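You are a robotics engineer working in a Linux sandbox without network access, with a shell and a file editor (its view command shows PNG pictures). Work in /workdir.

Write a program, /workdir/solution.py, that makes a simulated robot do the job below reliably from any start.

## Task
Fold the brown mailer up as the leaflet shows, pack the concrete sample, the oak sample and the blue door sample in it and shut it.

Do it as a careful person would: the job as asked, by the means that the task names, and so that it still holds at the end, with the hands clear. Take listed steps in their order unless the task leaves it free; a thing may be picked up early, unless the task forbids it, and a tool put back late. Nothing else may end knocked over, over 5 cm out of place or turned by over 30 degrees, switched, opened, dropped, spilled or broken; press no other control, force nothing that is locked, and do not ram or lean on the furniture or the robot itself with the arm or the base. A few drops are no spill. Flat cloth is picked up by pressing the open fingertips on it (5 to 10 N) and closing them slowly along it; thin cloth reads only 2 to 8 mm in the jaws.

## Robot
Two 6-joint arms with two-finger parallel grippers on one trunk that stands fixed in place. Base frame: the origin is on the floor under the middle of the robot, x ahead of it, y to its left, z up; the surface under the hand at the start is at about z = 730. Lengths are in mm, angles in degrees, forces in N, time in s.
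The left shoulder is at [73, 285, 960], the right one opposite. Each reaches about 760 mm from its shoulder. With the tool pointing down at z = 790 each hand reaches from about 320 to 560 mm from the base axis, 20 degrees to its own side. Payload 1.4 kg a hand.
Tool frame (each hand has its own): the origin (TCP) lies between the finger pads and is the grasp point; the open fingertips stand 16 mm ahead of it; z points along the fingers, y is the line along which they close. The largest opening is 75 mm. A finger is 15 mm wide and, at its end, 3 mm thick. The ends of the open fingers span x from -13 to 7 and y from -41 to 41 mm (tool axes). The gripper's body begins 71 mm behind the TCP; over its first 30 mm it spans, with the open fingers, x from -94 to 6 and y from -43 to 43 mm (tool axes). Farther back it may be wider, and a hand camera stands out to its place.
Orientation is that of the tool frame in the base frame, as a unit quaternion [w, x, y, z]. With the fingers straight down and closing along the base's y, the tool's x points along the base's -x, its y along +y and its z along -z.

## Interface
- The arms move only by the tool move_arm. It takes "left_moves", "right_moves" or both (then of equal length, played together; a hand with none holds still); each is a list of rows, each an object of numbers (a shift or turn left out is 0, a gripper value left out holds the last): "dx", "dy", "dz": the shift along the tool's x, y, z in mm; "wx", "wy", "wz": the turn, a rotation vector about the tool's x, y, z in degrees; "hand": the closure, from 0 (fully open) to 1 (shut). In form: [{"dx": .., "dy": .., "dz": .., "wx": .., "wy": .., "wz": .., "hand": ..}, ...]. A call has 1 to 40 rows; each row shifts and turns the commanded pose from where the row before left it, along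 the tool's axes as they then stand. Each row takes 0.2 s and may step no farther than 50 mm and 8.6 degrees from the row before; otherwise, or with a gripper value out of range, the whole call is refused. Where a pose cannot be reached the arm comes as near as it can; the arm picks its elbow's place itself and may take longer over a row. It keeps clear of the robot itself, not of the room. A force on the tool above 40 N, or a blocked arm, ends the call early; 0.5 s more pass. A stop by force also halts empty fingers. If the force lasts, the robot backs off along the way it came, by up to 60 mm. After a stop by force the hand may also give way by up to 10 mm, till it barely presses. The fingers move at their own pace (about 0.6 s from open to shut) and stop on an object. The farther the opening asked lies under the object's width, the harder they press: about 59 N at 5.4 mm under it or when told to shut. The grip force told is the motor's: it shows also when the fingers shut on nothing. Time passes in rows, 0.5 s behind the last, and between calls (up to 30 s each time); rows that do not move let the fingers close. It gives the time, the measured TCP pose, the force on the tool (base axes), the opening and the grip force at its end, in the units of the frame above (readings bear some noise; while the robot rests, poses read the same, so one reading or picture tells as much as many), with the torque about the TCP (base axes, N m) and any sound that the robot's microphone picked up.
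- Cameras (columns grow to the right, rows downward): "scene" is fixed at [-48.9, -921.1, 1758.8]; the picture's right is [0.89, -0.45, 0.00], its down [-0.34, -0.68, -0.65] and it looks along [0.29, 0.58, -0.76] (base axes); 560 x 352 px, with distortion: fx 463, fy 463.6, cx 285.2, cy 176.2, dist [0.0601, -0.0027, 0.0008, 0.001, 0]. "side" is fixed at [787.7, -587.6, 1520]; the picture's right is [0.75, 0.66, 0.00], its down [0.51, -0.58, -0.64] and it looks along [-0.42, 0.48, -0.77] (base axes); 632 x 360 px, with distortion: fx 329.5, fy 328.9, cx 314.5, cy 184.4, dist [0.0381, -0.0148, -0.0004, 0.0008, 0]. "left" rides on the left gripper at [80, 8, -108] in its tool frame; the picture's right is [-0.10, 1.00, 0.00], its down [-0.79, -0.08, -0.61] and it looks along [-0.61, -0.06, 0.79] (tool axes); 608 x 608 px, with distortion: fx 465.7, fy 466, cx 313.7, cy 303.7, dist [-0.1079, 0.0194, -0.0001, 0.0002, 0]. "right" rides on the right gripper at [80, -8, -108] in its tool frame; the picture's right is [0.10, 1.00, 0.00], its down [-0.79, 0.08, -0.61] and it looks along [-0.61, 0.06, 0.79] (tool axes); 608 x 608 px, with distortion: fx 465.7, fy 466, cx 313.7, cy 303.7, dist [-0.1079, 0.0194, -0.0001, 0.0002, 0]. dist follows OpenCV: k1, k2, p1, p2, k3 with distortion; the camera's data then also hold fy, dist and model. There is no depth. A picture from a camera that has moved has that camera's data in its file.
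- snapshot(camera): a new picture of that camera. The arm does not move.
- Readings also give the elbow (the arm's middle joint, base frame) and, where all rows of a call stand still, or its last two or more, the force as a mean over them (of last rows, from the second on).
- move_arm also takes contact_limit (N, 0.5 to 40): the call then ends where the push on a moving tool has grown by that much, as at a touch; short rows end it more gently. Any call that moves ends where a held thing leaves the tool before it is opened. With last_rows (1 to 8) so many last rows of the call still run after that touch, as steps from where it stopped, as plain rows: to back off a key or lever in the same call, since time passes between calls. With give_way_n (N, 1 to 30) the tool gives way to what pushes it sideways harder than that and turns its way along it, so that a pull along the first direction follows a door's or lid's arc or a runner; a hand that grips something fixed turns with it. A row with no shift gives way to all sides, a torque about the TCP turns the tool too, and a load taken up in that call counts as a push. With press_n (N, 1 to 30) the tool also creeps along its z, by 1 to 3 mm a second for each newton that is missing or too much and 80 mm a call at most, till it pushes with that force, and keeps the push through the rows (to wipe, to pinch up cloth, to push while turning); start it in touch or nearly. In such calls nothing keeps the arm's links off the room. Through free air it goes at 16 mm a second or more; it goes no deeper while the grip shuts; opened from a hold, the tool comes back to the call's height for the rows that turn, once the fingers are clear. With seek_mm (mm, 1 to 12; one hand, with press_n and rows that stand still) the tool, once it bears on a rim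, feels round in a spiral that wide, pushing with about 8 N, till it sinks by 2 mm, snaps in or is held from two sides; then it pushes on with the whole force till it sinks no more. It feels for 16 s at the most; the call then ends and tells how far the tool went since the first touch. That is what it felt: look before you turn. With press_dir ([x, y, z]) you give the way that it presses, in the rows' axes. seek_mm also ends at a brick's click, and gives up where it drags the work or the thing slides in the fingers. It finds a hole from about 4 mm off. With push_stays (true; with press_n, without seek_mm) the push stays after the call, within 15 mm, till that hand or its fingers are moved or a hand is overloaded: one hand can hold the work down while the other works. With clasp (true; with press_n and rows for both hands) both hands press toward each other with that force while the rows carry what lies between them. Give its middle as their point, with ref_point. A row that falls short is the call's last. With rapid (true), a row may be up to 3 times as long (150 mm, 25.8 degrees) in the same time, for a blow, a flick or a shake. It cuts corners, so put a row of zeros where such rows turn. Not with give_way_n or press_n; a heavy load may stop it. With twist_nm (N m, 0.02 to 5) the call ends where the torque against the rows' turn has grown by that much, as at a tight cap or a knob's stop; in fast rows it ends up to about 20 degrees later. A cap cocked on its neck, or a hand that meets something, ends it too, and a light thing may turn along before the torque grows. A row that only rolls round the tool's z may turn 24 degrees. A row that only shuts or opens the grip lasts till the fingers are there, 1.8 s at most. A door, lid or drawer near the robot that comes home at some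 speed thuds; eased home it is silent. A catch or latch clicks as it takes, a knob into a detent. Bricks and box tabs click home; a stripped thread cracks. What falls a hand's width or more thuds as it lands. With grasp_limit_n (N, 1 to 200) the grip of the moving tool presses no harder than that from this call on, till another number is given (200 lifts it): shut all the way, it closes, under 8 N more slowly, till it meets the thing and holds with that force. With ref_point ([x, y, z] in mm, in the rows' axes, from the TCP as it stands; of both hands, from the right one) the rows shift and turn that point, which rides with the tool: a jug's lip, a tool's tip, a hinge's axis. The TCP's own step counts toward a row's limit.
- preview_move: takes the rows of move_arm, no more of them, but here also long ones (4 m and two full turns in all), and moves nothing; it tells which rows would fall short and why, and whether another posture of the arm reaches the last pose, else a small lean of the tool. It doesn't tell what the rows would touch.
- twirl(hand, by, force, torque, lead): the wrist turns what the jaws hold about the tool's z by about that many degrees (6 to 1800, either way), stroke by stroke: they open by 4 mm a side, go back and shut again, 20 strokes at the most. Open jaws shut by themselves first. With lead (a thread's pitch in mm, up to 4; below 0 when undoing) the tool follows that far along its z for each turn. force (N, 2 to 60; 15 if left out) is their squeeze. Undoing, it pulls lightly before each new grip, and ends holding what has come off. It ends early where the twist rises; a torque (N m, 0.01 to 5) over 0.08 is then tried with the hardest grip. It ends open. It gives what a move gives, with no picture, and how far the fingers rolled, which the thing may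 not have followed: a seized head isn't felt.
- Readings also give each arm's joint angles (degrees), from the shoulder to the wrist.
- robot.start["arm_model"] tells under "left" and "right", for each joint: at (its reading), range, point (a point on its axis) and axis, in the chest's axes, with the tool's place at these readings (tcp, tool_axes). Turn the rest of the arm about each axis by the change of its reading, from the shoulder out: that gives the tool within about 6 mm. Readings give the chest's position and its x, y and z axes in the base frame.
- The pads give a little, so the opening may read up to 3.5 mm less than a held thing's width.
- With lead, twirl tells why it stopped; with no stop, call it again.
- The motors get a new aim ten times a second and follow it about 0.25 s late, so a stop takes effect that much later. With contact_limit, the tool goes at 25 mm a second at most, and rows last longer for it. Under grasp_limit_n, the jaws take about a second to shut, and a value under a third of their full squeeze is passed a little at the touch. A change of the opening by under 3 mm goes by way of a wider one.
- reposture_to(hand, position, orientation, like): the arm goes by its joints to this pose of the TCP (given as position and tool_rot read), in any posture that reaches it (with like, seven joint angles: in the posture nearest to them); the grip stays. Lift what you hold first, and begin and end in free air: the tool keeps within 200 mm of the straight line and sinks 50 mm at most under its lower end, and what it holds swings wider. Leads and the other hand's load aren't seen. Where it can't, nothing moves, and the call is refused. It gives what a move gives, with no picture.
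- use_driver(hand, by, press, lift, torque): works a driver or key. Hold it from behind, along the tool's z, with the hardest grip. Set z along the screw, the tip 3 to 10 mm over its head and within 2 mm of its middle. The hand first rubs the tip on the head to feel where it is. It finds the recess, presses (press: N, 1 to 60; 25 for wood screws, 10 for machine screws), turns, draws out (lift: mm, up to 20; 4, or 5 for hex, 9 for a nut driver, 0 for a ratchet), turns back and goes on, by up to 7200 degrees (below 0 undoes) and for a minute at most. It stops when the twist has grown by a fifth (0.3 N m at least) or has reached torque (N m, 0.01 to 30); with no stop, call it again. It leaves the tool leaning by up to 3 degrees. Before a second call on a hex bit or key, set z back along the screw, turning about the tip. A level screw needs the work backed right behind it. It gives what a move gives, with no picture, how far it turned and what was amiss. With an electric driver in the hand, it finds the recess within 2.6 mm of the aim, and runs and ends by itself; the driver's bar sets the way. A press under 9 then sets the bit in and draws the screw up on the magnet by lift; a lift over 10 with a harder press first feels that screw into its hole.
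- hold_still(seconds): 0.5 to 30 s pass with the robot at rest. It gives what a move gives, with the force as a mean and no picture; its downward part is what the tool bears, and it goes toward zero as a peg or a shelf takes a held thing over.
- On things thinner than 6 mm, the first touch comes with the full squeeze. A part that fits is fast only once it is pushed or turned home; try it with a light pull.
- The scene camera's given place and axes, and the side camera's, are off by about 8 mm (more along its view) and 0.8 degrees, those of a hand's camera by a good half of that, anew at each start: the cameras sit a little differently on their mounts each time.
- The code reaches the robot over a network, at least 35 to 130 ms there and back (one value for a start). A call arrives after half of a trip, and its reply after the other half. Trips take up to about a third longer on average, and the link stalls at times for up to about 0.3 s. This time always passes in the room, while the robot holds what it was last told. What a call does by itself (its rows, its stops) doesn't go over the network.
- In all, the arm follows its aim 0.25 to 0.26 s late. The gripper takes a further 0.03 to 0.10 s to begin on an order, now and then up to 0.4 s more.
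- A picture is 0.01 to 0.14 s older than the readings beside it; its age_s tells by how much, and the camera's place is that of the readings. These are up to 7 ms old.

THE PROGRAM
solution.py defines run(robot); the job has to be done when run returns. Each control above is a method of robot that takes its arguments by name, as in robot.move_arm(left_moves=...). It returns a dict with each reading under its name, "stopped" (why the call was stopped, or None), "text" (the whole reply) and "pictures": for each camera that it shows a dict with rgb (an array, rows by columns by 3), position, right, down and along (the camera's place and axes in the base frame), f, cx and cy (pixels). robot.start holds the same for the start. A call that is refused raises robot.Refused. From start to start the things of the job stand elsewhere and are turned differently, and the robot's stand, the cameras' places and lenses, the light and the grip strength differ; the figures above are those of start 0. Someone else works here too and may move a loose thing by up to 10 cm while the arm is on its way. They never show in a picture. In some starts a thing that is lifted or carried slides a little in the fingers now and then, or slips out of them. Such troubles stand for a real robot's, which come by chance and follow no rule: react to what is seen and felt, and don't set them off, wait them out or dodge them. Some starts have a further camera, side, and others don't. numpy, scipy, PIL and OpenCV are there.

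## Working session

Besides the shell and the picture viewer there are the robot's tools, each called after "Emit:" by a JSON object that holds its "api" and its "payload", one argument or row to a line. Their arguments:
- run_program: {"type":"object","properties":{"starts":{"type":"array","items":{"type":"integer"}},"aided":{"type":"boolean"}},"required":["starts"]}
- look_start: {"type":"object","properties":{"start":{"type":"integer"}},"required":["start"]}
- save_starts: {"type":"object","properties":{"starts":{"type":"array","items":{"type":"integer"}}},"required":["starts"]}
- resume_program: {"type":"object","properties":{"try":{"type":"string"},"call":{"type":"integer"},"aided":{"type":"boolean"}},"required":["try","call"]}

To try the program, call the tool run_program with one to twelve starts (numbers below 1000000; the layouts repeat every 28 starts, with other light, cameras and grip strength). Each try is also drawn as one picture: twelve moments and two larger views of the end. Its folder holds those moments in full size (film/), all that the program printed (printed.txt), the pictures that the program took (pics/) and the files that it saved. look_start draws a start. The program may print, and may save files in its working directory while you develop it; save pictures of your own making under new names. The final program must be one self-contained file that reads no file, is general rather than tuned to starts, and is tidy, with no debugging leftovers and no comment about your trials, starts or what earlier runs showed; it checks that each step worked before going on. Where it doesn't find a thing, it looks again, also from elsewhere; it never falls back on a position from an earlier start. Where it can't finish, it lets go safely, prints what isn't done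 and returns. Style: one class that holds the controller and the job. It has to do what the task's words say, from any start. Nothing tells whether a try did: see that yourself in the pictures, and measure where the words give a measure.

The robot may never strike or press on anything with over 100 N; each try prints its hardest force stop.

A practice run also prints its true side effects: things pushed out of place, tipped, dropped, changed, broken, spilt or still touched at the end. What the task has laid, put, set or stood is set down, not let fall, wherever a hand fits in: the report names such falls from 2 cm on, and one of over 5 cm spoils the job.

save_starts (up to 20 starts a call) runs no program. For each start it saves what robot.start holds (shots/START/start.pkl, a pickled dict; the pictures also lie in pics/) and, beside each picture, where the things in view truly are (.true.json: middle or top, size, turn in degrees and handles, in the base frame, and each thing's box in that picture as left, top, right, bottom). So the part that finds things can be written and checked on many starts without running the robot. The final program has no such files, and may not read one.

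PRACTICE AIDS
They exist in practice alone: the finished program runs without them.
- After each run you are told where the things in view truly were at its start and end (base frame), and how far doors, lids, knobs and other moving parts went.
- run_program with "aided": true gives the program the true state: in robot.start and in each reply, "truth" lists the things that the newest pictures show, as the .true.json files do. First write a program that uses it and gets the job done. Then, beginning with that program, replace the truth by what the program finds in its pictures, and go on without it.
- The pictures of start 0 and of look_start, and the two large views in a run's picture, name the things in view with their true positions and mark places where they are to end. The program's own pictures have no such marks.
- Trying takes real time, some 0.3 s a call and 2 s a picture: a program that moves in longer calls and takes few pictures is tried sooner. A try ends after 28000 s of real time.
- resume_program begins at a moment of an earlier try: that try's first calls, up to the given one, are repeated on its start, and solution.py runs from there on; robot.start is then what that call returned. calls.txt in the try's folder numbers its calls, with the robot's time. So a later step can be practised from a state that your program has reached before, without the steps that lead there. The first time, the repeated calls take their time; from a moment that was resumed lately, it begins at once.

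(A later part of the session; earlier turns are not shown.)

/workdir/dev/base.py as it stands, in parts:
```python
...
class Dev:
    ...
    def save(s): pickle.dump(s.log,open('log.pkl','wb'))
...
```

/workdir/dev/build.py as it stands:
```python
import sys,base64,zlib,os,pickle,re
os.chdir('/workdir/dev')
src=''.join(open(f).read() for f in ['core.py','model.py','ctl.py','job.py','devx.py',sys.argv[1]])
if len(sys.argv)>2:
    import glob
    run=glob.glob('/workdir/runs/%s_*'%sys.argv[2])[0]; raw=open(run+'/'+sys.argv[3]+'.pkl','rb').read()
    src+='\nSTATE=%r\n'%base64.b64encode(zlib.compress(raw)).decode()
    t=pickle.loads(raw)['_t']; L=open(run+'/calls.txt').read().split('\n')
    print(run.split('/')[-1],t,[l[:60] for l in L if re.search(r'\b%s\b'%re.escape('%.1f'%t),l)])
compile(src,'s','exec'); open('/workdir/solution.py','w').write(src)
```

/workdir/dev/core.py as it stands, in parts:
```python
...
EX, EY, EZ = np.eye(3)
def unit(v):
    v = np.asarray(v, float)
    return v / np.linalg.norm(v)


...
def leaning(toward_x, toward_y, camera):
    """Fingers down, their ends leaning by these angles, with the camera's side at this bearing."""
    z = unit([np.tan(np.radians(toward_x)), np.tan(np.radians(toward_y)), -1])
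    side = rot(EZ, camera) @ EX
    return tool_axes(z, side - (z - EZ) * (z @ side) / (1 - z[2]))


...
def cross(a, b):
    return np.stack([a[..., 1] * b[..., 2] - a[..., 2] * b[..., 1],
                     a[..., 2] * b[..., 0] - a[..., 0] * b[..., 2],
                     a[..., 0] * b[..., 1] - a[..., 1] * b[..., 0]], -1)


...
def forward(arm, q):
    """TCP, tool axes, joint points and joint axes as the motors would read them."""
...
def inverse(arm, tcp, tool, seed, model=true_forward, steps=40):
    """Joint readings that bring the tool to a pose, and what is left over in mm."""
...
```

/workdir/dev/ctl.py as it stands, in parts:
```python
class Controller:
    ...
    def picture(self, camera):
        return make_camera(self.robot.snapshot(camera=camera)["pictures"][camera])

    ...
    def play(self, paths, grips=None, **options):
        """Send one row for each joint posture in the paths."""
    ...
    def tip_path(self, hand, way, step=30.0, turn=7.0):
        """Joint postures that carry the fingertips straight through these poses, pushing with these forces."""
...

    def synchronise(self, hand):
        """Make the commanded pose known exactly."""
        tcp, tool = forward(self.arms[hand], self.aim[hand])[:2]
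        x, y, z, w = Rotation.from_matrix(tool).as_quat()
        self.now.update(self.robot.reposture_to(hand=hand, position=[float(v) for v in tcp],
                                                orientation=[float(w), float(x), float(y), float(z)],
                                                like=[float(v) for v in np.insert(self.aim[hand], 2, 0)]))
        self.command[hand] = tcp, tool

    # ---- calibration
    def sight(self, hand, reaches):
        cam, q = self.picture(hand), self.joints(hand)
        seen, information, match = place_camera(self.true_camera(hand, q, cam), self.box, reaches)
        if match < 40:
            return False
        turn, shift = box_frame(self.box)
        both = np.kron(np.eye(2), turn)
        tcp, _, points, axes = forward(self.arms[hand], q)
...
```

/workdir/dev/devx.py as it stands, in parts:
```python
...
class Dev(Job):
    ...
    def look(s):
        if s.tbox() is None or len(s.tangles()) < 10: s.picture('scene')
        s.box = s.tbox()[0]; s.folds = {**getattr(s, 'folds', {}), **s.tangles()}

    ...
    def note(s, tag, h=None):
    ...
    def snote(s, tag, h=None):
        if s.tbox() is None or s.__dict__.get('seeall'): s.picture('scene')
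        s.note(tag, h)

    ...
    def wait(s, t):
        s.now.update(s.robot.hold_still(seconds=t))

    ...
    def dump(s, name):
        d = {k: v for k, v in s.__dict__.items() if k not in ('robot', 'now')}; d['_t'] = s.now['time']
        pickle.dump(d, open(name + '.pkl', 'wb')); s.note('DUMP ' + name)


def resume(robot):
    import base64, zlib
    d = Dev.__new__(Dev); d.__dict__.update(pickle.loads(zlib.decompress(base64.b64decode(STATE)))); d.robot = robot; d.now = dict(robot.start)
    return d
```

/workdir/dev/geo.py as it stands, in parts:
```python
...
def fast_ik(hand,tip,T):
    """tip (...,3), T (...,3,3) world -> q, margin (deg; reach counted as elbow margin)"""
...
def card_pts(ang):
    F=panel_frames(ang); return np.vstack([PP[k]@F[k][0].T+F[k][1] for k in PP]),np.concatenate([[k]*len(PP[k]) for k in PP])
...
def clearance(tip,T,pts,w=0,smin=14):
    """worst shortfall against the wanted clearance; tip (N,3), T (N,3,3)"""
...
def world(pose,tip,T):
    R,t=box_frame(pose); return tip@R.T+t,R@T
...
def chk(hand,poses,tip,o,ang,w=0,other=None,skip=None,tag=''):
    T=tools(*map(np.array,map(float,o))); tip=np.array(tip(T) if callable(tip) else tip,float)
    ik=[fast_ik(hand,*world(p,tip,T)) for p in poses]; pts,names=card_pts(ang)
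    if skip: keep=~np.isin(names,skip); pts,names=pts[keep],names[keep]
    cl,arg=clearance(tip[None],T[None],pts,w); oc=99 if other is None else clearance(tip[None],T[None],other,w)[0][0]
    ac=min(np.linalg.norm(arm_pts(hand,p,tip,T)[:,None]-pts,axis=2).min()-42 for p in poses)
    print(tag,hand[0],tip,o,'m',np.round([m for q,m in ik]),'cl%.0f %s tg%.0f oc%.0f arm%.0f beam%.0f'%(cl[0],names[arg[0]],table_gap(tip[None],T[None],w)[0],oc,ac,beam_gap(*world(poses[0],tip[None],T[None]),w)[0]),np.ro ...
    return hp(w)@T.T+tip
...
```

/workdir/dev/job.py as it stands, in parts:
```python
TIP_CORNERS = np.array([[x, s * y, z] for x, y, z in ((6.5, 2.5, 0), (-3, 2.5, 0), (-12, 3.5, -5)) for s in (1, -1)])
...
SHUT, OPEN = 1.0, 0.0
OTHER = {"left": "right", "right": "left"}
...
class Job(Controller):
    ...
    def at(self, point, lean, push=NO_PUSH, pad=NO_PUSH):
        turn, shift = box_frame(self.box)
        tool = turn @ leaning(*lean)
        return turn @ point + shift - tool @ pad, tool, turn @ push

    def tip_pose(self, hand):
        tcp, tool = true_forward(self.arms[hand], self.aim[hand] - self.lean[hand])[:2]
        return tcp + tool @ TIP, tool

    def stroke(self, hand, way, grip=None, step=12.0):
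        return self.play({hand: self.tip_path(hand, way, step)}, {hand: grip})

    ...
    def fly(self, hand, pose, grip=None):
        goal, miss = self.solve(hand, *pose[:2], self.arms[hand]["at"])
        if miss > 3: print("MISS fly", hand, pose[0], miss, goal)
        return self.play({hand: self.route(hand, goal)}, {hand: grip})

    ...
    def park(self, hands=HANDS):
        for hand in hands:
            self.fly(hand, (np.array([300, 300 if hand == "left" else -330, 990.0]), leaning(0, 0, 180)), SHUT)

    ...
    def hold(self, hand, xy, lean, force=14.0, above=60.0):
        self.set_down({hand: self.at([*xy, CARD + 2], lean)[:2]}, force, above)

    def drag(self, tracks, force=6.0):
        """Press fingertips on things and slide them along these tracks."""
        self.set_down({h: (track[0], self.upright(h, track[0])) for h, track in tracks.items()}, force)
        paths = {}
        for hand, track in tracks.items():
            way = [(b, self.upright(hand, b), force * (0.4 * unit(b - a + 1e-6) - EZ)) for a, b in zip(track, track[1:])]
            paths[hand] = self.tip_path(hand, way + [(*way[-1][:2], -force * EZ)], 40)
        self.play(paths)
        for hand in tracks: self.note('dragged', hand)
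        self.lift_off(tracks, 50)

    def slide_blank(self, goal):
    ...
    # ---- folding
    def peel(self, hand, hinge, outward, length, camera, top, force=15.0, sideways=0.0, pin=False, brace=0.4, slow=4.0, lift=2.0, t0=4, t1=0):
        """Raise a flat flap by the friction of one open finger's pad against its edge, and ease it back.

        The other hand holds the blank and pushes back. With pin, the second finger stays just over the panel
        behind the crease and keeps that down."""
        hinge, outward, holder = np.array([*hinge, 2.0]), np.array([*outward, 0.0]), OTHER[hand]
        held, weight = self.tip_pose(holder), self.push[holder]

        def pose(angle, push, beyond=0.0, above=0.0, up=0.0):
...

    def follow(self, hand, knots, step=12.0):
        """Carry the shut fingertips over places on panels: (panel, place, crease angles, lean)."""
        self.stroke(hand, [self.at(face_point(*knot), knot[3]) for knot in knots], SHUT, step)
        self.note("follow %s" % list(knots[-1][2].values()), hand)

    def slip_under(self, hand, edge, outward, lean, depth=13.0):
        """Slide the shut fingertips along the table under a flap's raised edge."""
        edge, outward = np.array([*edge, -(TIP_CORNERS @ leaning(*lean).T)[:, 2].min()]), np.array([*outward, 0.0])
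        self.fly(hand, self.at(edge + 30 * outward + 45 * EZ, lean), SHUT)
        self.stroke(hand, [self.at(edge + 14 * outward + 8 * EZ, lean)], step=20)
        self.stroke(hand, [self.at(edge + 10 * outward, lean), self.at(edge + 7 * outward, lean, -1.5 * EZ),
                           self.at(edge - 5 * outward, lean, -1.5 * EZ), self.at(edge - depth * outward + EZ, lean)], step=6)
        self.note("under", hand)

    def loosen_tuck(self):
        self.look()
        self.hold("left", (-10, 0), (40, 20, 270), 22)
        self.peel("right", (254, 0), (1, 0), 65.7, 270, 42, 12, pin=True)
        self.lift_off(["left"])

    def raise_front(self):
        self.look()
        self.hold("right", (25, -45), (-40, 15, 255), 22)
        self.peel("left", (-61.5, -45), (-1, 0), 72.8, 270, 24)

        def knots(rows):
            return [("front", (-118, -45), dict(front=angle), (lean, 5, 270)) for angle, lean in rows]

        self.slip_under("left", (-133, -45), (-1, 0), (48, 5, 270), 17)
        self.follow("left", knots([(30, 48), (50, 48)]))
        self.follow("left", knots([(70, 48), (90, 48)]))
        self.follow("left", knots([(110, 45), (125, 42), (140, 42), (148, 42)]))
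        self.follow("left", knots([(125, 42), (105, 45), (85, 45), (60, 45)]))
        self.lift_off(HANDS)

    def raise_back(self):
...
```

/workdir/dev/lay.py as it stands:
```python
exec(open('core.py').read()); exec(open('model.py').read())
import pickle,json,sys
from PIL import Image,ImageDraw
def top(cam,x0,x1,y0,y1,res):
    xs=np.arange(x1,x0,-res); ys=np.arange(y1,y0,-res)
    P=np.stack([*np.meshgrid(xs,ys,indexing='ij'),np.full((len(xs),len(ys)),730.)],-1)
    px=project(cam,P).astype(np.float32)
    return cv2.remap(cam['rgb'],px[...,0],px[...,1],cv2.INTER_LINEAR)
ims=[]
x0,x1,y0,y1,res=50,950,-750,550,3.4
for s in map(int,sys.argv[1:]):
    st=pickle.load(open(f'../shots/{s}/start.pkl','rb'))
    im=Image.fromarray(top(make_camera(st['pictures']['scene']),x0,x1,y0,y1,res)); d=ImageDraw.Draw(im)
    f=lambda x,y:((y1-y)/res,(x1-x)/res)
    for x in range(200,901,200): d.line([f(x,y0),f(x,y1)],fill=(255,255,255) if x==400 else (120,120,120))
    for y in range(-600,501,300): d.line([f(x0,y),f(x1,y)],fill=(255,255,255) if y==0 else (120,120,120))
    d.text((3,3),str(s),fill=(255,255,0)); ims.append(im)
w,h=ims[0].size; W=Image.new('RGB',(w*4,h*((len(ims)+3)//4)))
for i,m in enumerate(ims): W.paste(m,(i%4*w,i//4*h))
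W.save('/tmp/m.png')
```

```bash
cd /workdir/dev; cat > c.py <<'E'
from geo import *
def pp(hand,P,hinge,o,length,camera,a,tilt,sw):
    o=np.array([*o,0.]); rad=o*np.cos(np.radians(a))+EZ*np.sin(np.radians(a)); lean=(*(-tilt*o+sw*cross(EZ,o))[:2],camera); T=leaning(*lean)
    tip=np.array([*hinge,2.])+length*rad-T@np.array([2,37.5*np.sign(T[:,1]@o),0]); return fast_ik(hand,*world(P,tip,T))[1]
for P in ((440,-120,-91),(440,-80,-91),(470,-80,-91),(510,-80,-91),(510,-50,-91)):
    print(P,'front',[[int(pp('left',P,(-61.5,Y),(-1,0),72.8,270,38,-18,sw)) for sw in (0,-12,-24)] for Y in (-45,-80)],
      'tuck',[[int(pp('right',P,(254,Y),(1,0),65.7,270,a,t,sw)) for sw in (0,12,24)] for Y,a,t in ((0,0,5),(0,42,-25),(-50,0,5),(-50,42,-25))])
E
python c.py
```

```text
(440, -120, -91) front [[-24, 2, 29], [-7, 16, 32]] tuck [[42, 62, 56], [45, 63, 53], [50, 58, 44], [53, 53, 40]]
(440, -80, -91) front [[-6, 21, 38], [10, 26, 40]] tuck [[44, 64, 53], [42, 61, 55], [52, 54, 40], [50, 55, 42]]
(470, -80, -91) front [[-18, 10, 35], [0, 22, 39]] tuck [[39, 60, 61], [37, 57, 62], [48, 62, 47], [45, 62, 49]]
(510, -80, -91) front [[-42, -12, 20], [-21, 7, 35]] tuck [[29, 53, 73], [27, 50, 63], [41, 61, 58], [39, 58, 60]]
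(510, -50, -91) front [[-27, 3, 37], [-5, 22, 42]] tuck [[31, 54, 71], [24, 47, 61], [42, 63, 56], [36, 55, 61]]
```

```bash
cd /workdir/dev; cat > c.py <<'E'
from geo import *
T=leaning(22,7,122)
for P in ((428,-134,-90),(465,-115,-91)):
  for ab in (60,30,0): chk('left',[P],np.array([-30,-190,5])-ab*T[:,2],(22,7,122),dict(front=80,tuck=18),skip=['right inner'])
S=[dict(front=f,back=b,lid=l,tuck=22) for f in (75,) for b,l in ((0,0),(60,12),(90,10),(110,10),(125,10),(139,10),(139,22))]
for o in ((22,7,122),(25,3,122),(20,0,118),(30,0,118)):
  print(o,[round(float(clearance(np.array([[-32,-190,3.]]),leaning(*o)[None],card_pts(a)[0][~np.isin(card_pts(a)[1],['floor','right outer','right top','right inner'])])[0][0])) for a in S])
E
python c.py; grep -n "beam\|Beam" *.py | head
```

```text
 l [ -52.3 -196.8   60.3] (22, 7, 122) m [42.] cl34 right front ear tg83 oc99 arm162 beam-27 [-71.  26. 119.  12.  89.  76.]
 l [ -41.2 -193.4   32.6] (22, 7, 122) m [42.] cl27 right top tg56 oc99 arm136 beam-17 [-71.  32. 117.   8.  89.  76.]
 l [ -30. -190.    5.] (22, 7, 122) m [42.] cl6 right outer tg28 oc99 arm110 beam-12 [-72.  39. 114.   4.  89.  76.]
 l [ -52.3 -196.8   60.3] (22, 7, 122) m [34.] cl34 right front ear tg83 oc99 arm162 beam12 [-64.  25. 121.  12.  86.  84.]
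 l [ -41.2 -193.4   32.6] (22, 7, 122) m [34.] cl27 right top tg56 oc99 arm136 beam15 [-64.  31. 119.   7.  86.  84.]
 l [ -30. -190.    5.] (22, 7, 122) m [34.] cl6 right outer tg28 oc99 arm110 beam18 [-65.  38. 116.   3.  86.  84.]
(22, 7, 122) [33, 33, 33, 32, 5, 12, 18]
(25, 3, 122) [27, 27, 27, 27, 3, 5, 10]
(20, 0, 118) [24, 24, 24, 24, -1, -5, 5]
(30, 0, 118) [23, 23, 23, 23, 6, 1, -1]
geo.py:82:def beam_gap(tipw,Tw,w=0):
geo.py:91:        i=np.nonzero((m>3)&(tg>-3))[0]; i=i[beam_gap(*world(poses[0],tip[i],T[i]),w)>0] if len(i) else i
geo.py:128:    print(tag,hand[0],tip,o,'m',np.round([m for q,m in ik]),'cl%.0f %s tg%.0f oc%.0f arm%.0f beam%.0f'%(cl[0],names[arg[0]],table_gap(tip[None],T[None],w)[0],oc,ac,beam_gap(*world(poses[0],tip[None],T[None]),w)[0]),np.round(ik[0][0]))
geo.py:133:    i=np.nonzero((m>3)&(tg>-3))[0]; i=i[np.min([beam_gap(*world(p,tp[i],T[i]),w) for p in poses],0)>0] if len(i) else i
```

```bash
cd /workdir/dev; python - <<'E'
s=open('job.py').read()
a=s.index("    def peel("); b=s.index("    def follow(")
s=s[:a]+'''    def peel(self, hand, hinge, outward, length, camera, top, force, sideways=0.0, start=0.0):
        """Raise a flap by the friction of one open finger's pad against its edge, and ease it back.

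        The second finger stays low and keeps the panel behind the crease down. The other hand holds the blank
        and pushes back."""
        hinge, outward, holder = np.array([*hinge, 2.0]), np.array([*outward, 0.0]), OTHER[hand]
        held, weight = self.tip_pose(holder), self.push[holder]
        lower = min(length * np.sin(np.radians(start)), 5.0)

        def pose(angle, push, beyond=0.0, above=0.0, up=0.0):
            radial = outward * np.cos(np.radians(angle)) + EZ * np.sin(np.radians(angle))
            tilt = np.degrees(np.arcsin((7 - 0.88 * length * radial[2]) / 75))
            lean = (*(-tilt * outward + sideways * cross(EZ, outward))[:2], camera)
            tool = leaning(*lean)
            pad = np.array([2 - np.clip(30 * tool[2, 0], -4.5, 4.5), 37.5 * np.sign(tool[:, 1] @ outward), -lower])
            return self.at(hinge + (length + beyond) * radial + above * EZ, lean, up * EZ - push * radial, pad)

        def braced(way, step):
            paths = {hand: [], holder: []}
            for knot in way:
                path = self.tip_path(hand, [knot], step)
                after = self.tip_path(holder, [(*held, weight - 0.4 * knot[2] * [1, 1, 0])])[-1]
                paths[hand] += path
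                paths[holder] += list(np.linspace(self.aim[holder], after, len(path) + 1)[1:])
                self.aim[hand], self.aim[holder] = path[-1], after
            self.play(paths)

        down = 4.0 if start < 5 else 0.0
        self.fly(hand, pose(start, 0, 10, 50), OPEN)
        self.stroke(hand, [pose(start, 0, 5, 7)], step=25)
        braced([pose(start, 0, 4, -1), pose(start, 0, 4, -1.5, -down), pose(start, force / 2, 0, -1.5, -down),
                pose(start, force, 0, -1.5, -down * 0.75)], 3)
        self.snote("in", hand)
        braced([pose(angle, force, up=2) for angle in np.linspace(start, top, 6)[1:]], 4)
        self.snote("arc", hand)
        braced([pose(top * 0.75, force * 0.8), pose(top / 2, force * 0.6), pose(top / 2, 0, 3)], 6)
        self.stroke(hand, [pose(top / 2, 0, 14), pose(top / 2, 0, 20, 40)], step=20)
        self.snote("off", hand)

    def loosen(self, hand, flap, *how, **options):
        """Peel a flap till it rests high enough for the fingertips to get under it."""
        for _ in range(5):
            self.look()
            if self.folds[flap] > 11.5:
                return
            self.peel(hand, *how, start=max(self.folds[flap], 0), **options)

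'''+s[b:]
s=s.replace('''self.peel("right", (254, 0), (1, 0), 65.7, 270, 42, 12, pin=True)''','''self.loosen("right", "tuck", (254, 0), (1, 0), 65.7, 270, 42, 12)''')
s=s.replace('''self.peel("left", (-61.5, -45), (-1, 0), 72.8, 270, 24)''','''self.loosen("left", "front", (-61.5, -45), (-1, 0), 72.8, 270, 40, 15, sideways=-22)''')
s=s.replace('''self.hold("right", (25, -45)''','''self.hold("right", (30, -45)''')
a=s.index("    def slip_under("); b=s.index("    def loosen_tuck(")
s=s[:a]+'''    def slip_under(self, hand, edge, outward, lean, depth=12.0):
        """Bring the shut fingertips, just over the table, under a flap's raised edge."""
        edge, outward = np.array([*edge, -(TIP_CORNERS @ leaning(*lean).T)[:, 2].min()]), np.array([*outward, 0.0])
        self.fly(hand, self.at(edge + 30 * outward + 45 * EZ, lean), SHUT)
        self.stroke(hand, [self.at(edge + 14 * outward + 8 * EZ, lean)], step=20)
        self.stroke(hand, [self.at(edge + 8 * outward + EZ, lean), self.at(edge - depth * outward + EZ, lean)], step=6)
        self.note("under", hand)

'''+s[b:]
s=s.replace('''self.slip_under("left", (-133, -45), (-1, 0), (48, 5, 270), 17)''','''self.slip_under("left", (-132, -45), (-1, 0), (48, 5, 270))''').replace('"front", (-118, -45)','"front", (-121, -45)')
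s=s.replace('''        for hand, track in tracks.items():
            way = [''','''        for hand, track in tracks.items():
            track = np.vstack([track, track[-1] + 9 * unit(track[-1] - track[-2] + 1e-6)])
            way = [''')
open('job.py','w').write(s)
s=open('ctl.py').read()
a=s.index("    def synchronise("); b=s.index("    # ---- calibration")
s=s[:a]+'''    def synchronise(self, hand):
        """Make the commanded pose known exactly, by a move to the pose of the last aim or to one a little higher."""
        arm = self.arms[hand]
        here, tool = self.command[hand] = forward(arm, self.aim[hand])[:2]
        x, y, z, w = Rotation.from_matrix(tool).as_quat()
        for tcp in (here, here + [0, 0, 8], here + [12, 0, 12], here - 25 * tool[:, 2]):
            q = inverse(arm, tcp, tool, self.aim[hand], forward)[0]
            try:
                self.now.update(self.robot.reposture_to(hand=hand, position=[float(v) for v in tcp],
                                                        orientation=[float(w), float(x), float(y), float(z)],
                                                        like=[float(v) for v in np.insert(q, 2, 0)]))
            except self.robot.Refused:
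                continue
            self.aim[hand], self.command[hand] = q, (tcp, tool)
            return

'''+s[b:]
open('ctl.py','w').write(s)
E
cat > x.py <<'E'


def run(robot):
    d = resume(robot); d.table_edge = 220; d.look(); d.slide_blank(np.array([465, -115, -91.])); d.park(); d.wait(.5); d.dump('p1'); print(d.box)
    d.loosen_tuck(); d.raise_front(); d.picture('scene'); d.wait(.5); d.dump('front')
    d.raise_back(); d.park(); d.picture('scene'); d.wait(.5); d.dump('walls')
E
python build.py x.py 025 p1
```

```text
025_start17 133.3 ['70 133.3 s hold_still']
```

Emit:
{"api": "resume_program", "payload": {
  "try": "025_start17",
  "call": 70,
  "aided": true
}}

```text
start 17: the program ran to its end; ended at 251 s after 55 calls; force stops 0; side effects: tap nozzle was pushed out of place; tap trim was pushed out of place; picture: runs/029_start17/film.png
truly, at the start (base frame, mm): brown mailer middle [497.0, -192.0, 731.0], turned 170.0 degrees; concrete sample middle [383.0, 34.0, 738.0], turned -111.0 degrees; brown mailer inside top [496.0, -196.0, 733.0], turned 170.0 degrees; oak sample middle [540.0, 173.0, 738.0], turned -31.0 degrees; blue door sample middle [514.0, 70.0, 738.0], turned 167.0 degrees; soap pump middle [390.0, 425.0, 778.0], turned -90.0 degrees; swivel spout middle [509.0, 387.0, 842.0], turned 50.0 degrees; soap pump flange middle [320.0, 425.0, 760.0], turned -90.0 degrees; spout bush middle [300.0, 325.0, 747.0], turned -90.0 degrees; spout trim ring middle [370.0, 325.0, 736.0], turned -90.0 degrees; soap nozzle middle [461.0, 311.0, 742.0], turned 80.0 degrees; brown mailer right inner wall middle [281.0, -154.0, 731.0], turned to 0.0 degrees (shut 90.0, open 0.0); brown mailer right wall top middle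 [320.0, -161.0, 731.0], turned to 0.0 degrees (shut 90.0, open 0.0); brown mailer right outer wall middle [359.0, -168.0, 731.0], turned to 0.0 degrees (shut 90.0, open 0.0); brown mailer right front ear middle [388.0, -75.0, 731.0], turned to -0.0 degrees (shut 90.0, open 0.0); brown mailer right back ear middle [355.0, -265.0, 731.0], turned to 0.0 degrees (shut 90.0, open 0.0)
truly, at the end (base frame, mm): brown mailer middle [486.0, 228.0, 732.0], turned 177.0 degrees; concrete sample middle [364.0, 330.0, 738.0], turned -90.0 degrees; brown mailer inside top [486.0, 224.0, 733.0], turned 177.0 degrees; oak sample middle [573.0, 331.0, 738.0], turned -76.0 degrees; blue door sample middle [478.0, 340.0, 738.0], turned 176.0 degrees; brown mailer right front ear middle [362.0, 307.0, 765.0], turned to 1.3 degrees (shut 90.0, open 0.0); spout bush middle [300.0, 325.0, 747.0], turned -90.0 degrees; swivel spout middle [509.0, 387.0, 842.0], turned 50.0 degrees; soap pump middle [390.0, 425.0, 778.0], turned -90.0 degrees; soap pump flange middle [320.0, 425.0, 760.0], turned -90.0 degrees; brown mailer right wall top middle [306.0, 237.0, 732.0], turned to 0.0 degrees (shut 90.0, open 0.0); brown mailer right inner wall middle [267.0, 239.0, 732.0], turned to -0.0 degrees (shut 90.0, open 0.0); spout trim ring middle [355.0, 375.0, 736.0], turned -105.0 degrees; brown mailer right outer wall middle [346.0, 235.0, 732.0], turned to -0.0 degrees (shut 90.0, open 0.0); soap nozzle middle [451.0, 356.0, 744.0], turned 154.0 degrees; brown mailer front wall middle [490.0, 302.0, 765.0], turned to 69.9 degrees (shut 90.0, open 0.0)
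truly, parts that move: brown mailer right inner wall turns from 90 (shut) to 0 (open) degrees: 0 at the start, -0.7 to 0 on the way, -0 at the end; brown mailer right wall top turns from 90 (shut) to 0 (open) degrees: 0 at the start, -1.4 to 0.1 on the way, 0 at the end; brown mailer right outer wall turns from 90 (shut) to 0 (open) degrees: 0 at the start, 0 to 0.1 on the way, -0 at the end; brown mailer right front ear turns from 90 (shut) to 0 (open) degrees: -0 at the start, -8.8 to 1.3 on the way, 1.3 at the end; brown mailer right back ear turns from 90 (shut) to 0 (open) degrees: 0 at the start, 0 to 0.1 on the way, 0 at the end; brown mailer right lid wing turns from 90 (shut) to 0 (open) degrees: 0.3 at the start, 0.2 to 0.3 on the way, 0.2 at the end; brown mailer lid turns from 90 (shut) to 0 (open) degrees: 0 at the start, 0 to 50.7 on the way, 16.6 at the end; brown mailer tuck flap turns from 90 (shut) to 0 (open) degrees: 0.3 at the start, 0.2 to 40.4 on the way, 16.5 at the end
slide [ 427. -129.  -90.] 6 6 [-120.  -60.    5.] [200.  20.   5.] 132.0
route left 0 0
dragged t145 l(-138 -17 3) e(-0 -6 -2) F(2 0 8) box(-10 25 -1) tilt0  
dragged t145 r(185 57 4) e(2 -6 -1) F(1 2 6) box(-10 25 -1) tilt0  
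route left 0 0
DUMP p1 t153  
[ 453. -119.  -91.]
route left 0 0
in t168 r(278 1 4) e(-5 -1 -0) F(10 -1 4)  
arc t170 r(267 2 27) e(-2 -0 -3) F(11 1 5) tuck=40 
off t173 r(299 2 65) e(1 -0 -0) F(0 3 -1) tuck=17 
route right 0 0
in t188 l(-90 -40 7) e(7 -1 1) F(-17 -2 2) tuck=0 
MISS left [419. -36. 765.] 5.0 [ 52.  84.  14.  86. 122.  51.]
arc t191 l(-81 -38 26) e(4 -1 -9) F(-8 5 4) front=33 
off t195 l(-112 -34 68) e(-0 3 -1) F(2 2 -1) front=13 
route left 0 0
under t201 l(-122 -43 2) e(-2 2 -2) F(-3 -3 2)  
follow [50] t202 l(-110 -42 34) e(-7 3 -10) F(-2 -2 -4) front=39 
follow [90] t204 l(-72 -43 55) e(-7 2 -6) F(-2 3 -0) front=79 
follow [148] t206 l(-20 -44 35) e(-7 1 0) F(-9 0 7) front=140 Rfe=-9 Lfe=-9 
follow [60] t208 l(-95 -43 49) e(-0 2 -2) F(1 1 -1) front=71 Rfe=0 Lfe=0 
DUMP front t212 front=71 
route left 0 0
SHORT ["left hand out of reach, approached as far as the arm can: row 25 (row 25: the arm would meet the robot's body; short by 6.0 mm and 0.0 degrees)"]
SHORT ["left hand out of reach, approached as far as the arm can: row 1 (row 1: the arm would meet the robot's body; short by 27.0 mm and 0.0 degrees)"]
under t226 r(310 -30 3) e(5 0 -0) F(5 -0 2) tuck=16 
follow [40, 16, 24] t229 r(198 -30 190) e(1 0 -0) F(-0 -2 -1) box(-64 8 -2) tilt28 front=70 
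follow [108, 17, 24] t234 r(-61 -31 194) e(4 -1 -0) F(4 -3 1) box(-318 32 -7) tilt27 tuck=18 front=0 lid=3 back=2 
follow [135, 18, 24] t236 r(-134 -30 114) e(6 0 1) F(4 -2 2) box(-354 27 -3) tilt0 tuck=32 lid=41 back=7 front=75 
follow [143, 18, 23] t237 r(-150 -31 87) e(4 -1 2) F(4 -4 3) box(-355 27 -2) tilt0 tuck=29 lid=51 back=3 
follow [64, 0, 17] t241 r(160 -30 219) e(2 -0 1) F(-2 -4 -1) box(-349 27 -2) tilt0 tuck=16 lid=17 back=0 front=0 
route left 0 0
DUMP walls t251 box(-349 27 -2) tilt0 front=70
```

```bash
cd /workdir; ls runs/029_start17/film; python - <<'E'
from PIL import Image
import glob
f=sorted(glob.glob('/workdir/runs/029_start17/film/*'))
a=Image.open(f[7]).convert('RGB'); print(f[7],a.size)
b=Image.open('/workdir/start0/pics/000_side.png').convert('RGB')
W=Image.new('RGB',(1300,820)); W.paste(a.resize((650,int(650*a.height/a.width))),(0,0)); W.paste(b,(655,0))
W.paste(Image.open(f[8]).convert('RGB').resize((650,int(650*a.height/a.width))),(0,410)); W.paste(Image.open('/workdir/shots/17/pics/000_side.png').convert('RGB') if glob.glob('/workdir/shots/17/pics/000_side.png') else b,(655,410)); W.save('/tmp/m.png')
E
```

```text
00_132s.png
01_133s.png
02_143s.png
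03_152s.png
04_162s.png
05_172s.png
06_193s.png
07_204s.png
08_223s.png
09_236s.png
10_250s.png
11_251s.png
/workdir/runs/029_start17/film/07_204s.png (640, 400)
```

View /tmp/m.png

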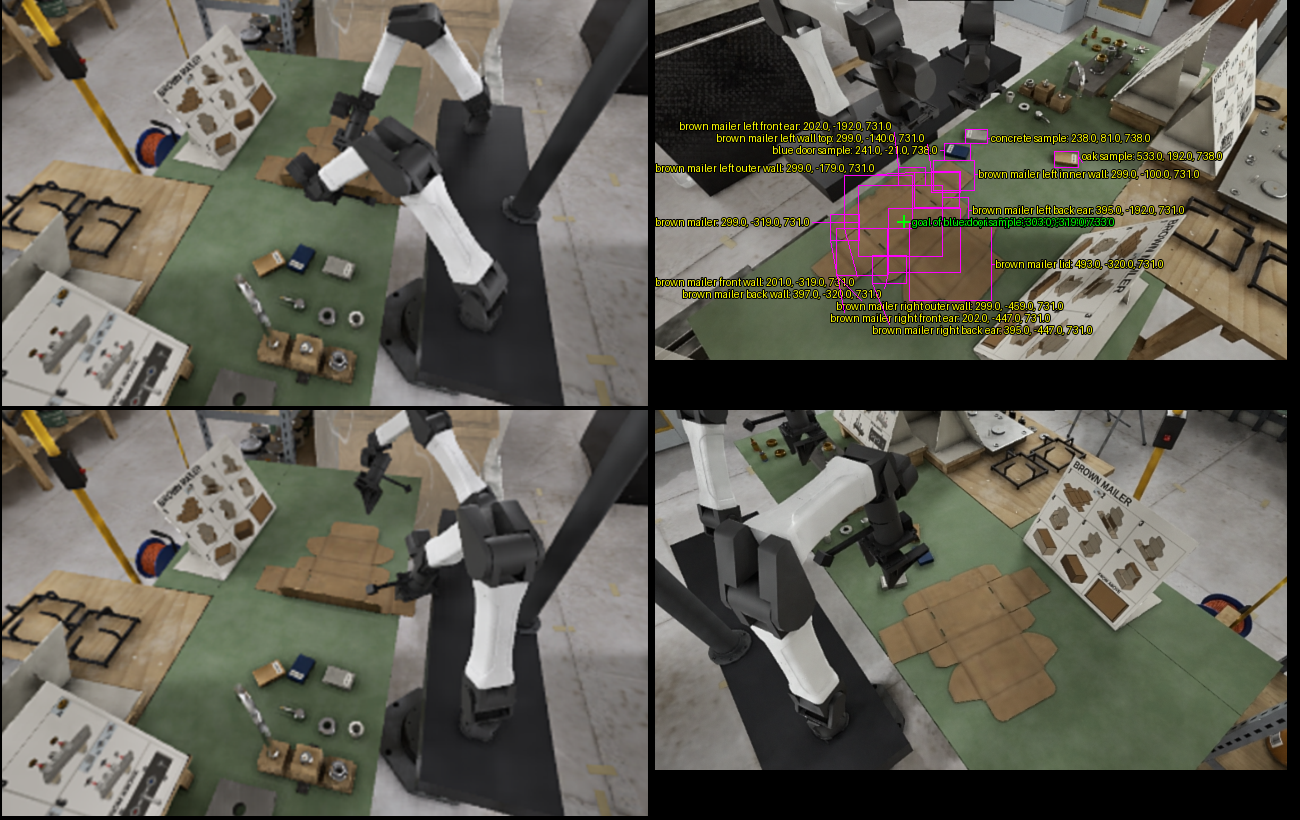

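```bash
cd /workdir/dev; sed -i 's/x0,x1,y0,y1,res=50,950,-750,550,3.4/x0,x1,y0,y1,res=100,900,-650,450,4.2/; s/w\*4,h\*((len(ims)+3)\/\/4)/w*6,h*((len(ims)+5)\/\/6)/; s/(i%4\*w,i\/\/4\*h)/(i%6*w,i\/\/6*h)/' lay.py; python lay.py $(seq 0 27)
```

```text
(no output)
```

View /tmp/m.png

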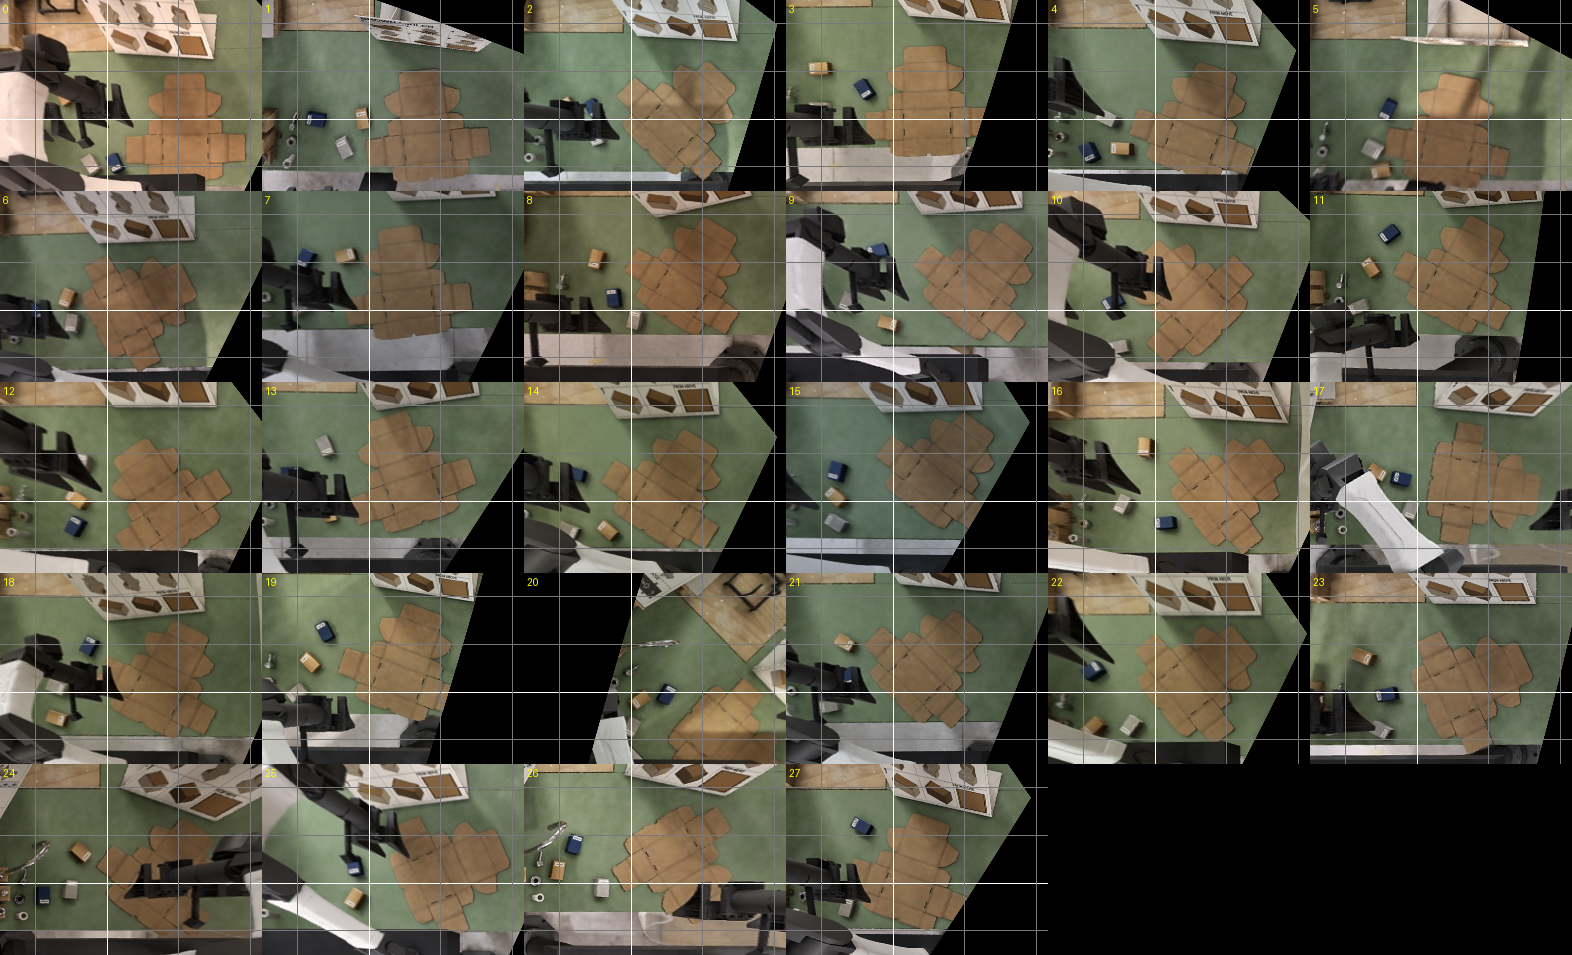

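```bash
cd /workdir; ls; ls dev; wc -l dev/*.py; ls runs | tail -5
```

```text
dev
pics
runs
shots
solution.py
start0
t1.py
t2.py
base.py
build.py
c.py
cal1.py
cal2.py
cal3.py
core.py
ctl.py
devx.py
e1.py
e2.py
e3.py
e4.py
e5.py
e6.py
e7.py
e8.py
e9.py
flat.py
geo.py
job.py
k1.py
k2.py
kin.py
lay.py
model.py
mont.py
o1.py
p1.py
p2.py
p3.py
vis.py
x.py
x_front.py
   33 dev/base.py
   10 dev/build.py
    7 dev/c.py
   16 dev/cal1.py
   44 dev/cal2.py
   55 dev/cal3.py
  196 dev/core.py
  170 dev/ctl.py
   95 dev/devx.py
   35 dev/e1.py
   31 dev/e2.py
    4 dev/e3.py
   18 dev/e4.py
   18 dev/e5.py
   22 dev/e6.py
   24 dev/e7.py
   15 dev/e8.py
   13 dev/e9.py
   57 dev/flat.py
  146 dev/geo.py
  246 dev/job.py
   12 dev/k1.py
   17 dev/k2.py
   40 dev/kin.py
   20 dev/lay.py
  155 dev/model.py
   15 dev/mont.py
    8 dev/o1.py
    9 dev/p1.py
    6 dev/p2.py
    7 dev/p3.py
   35 dev/vis.py
    6 dev/x.py
   18 dev/x_front.py
 1603 total
025_start17
026_start17
027_start17
028_start17
029_start17
```

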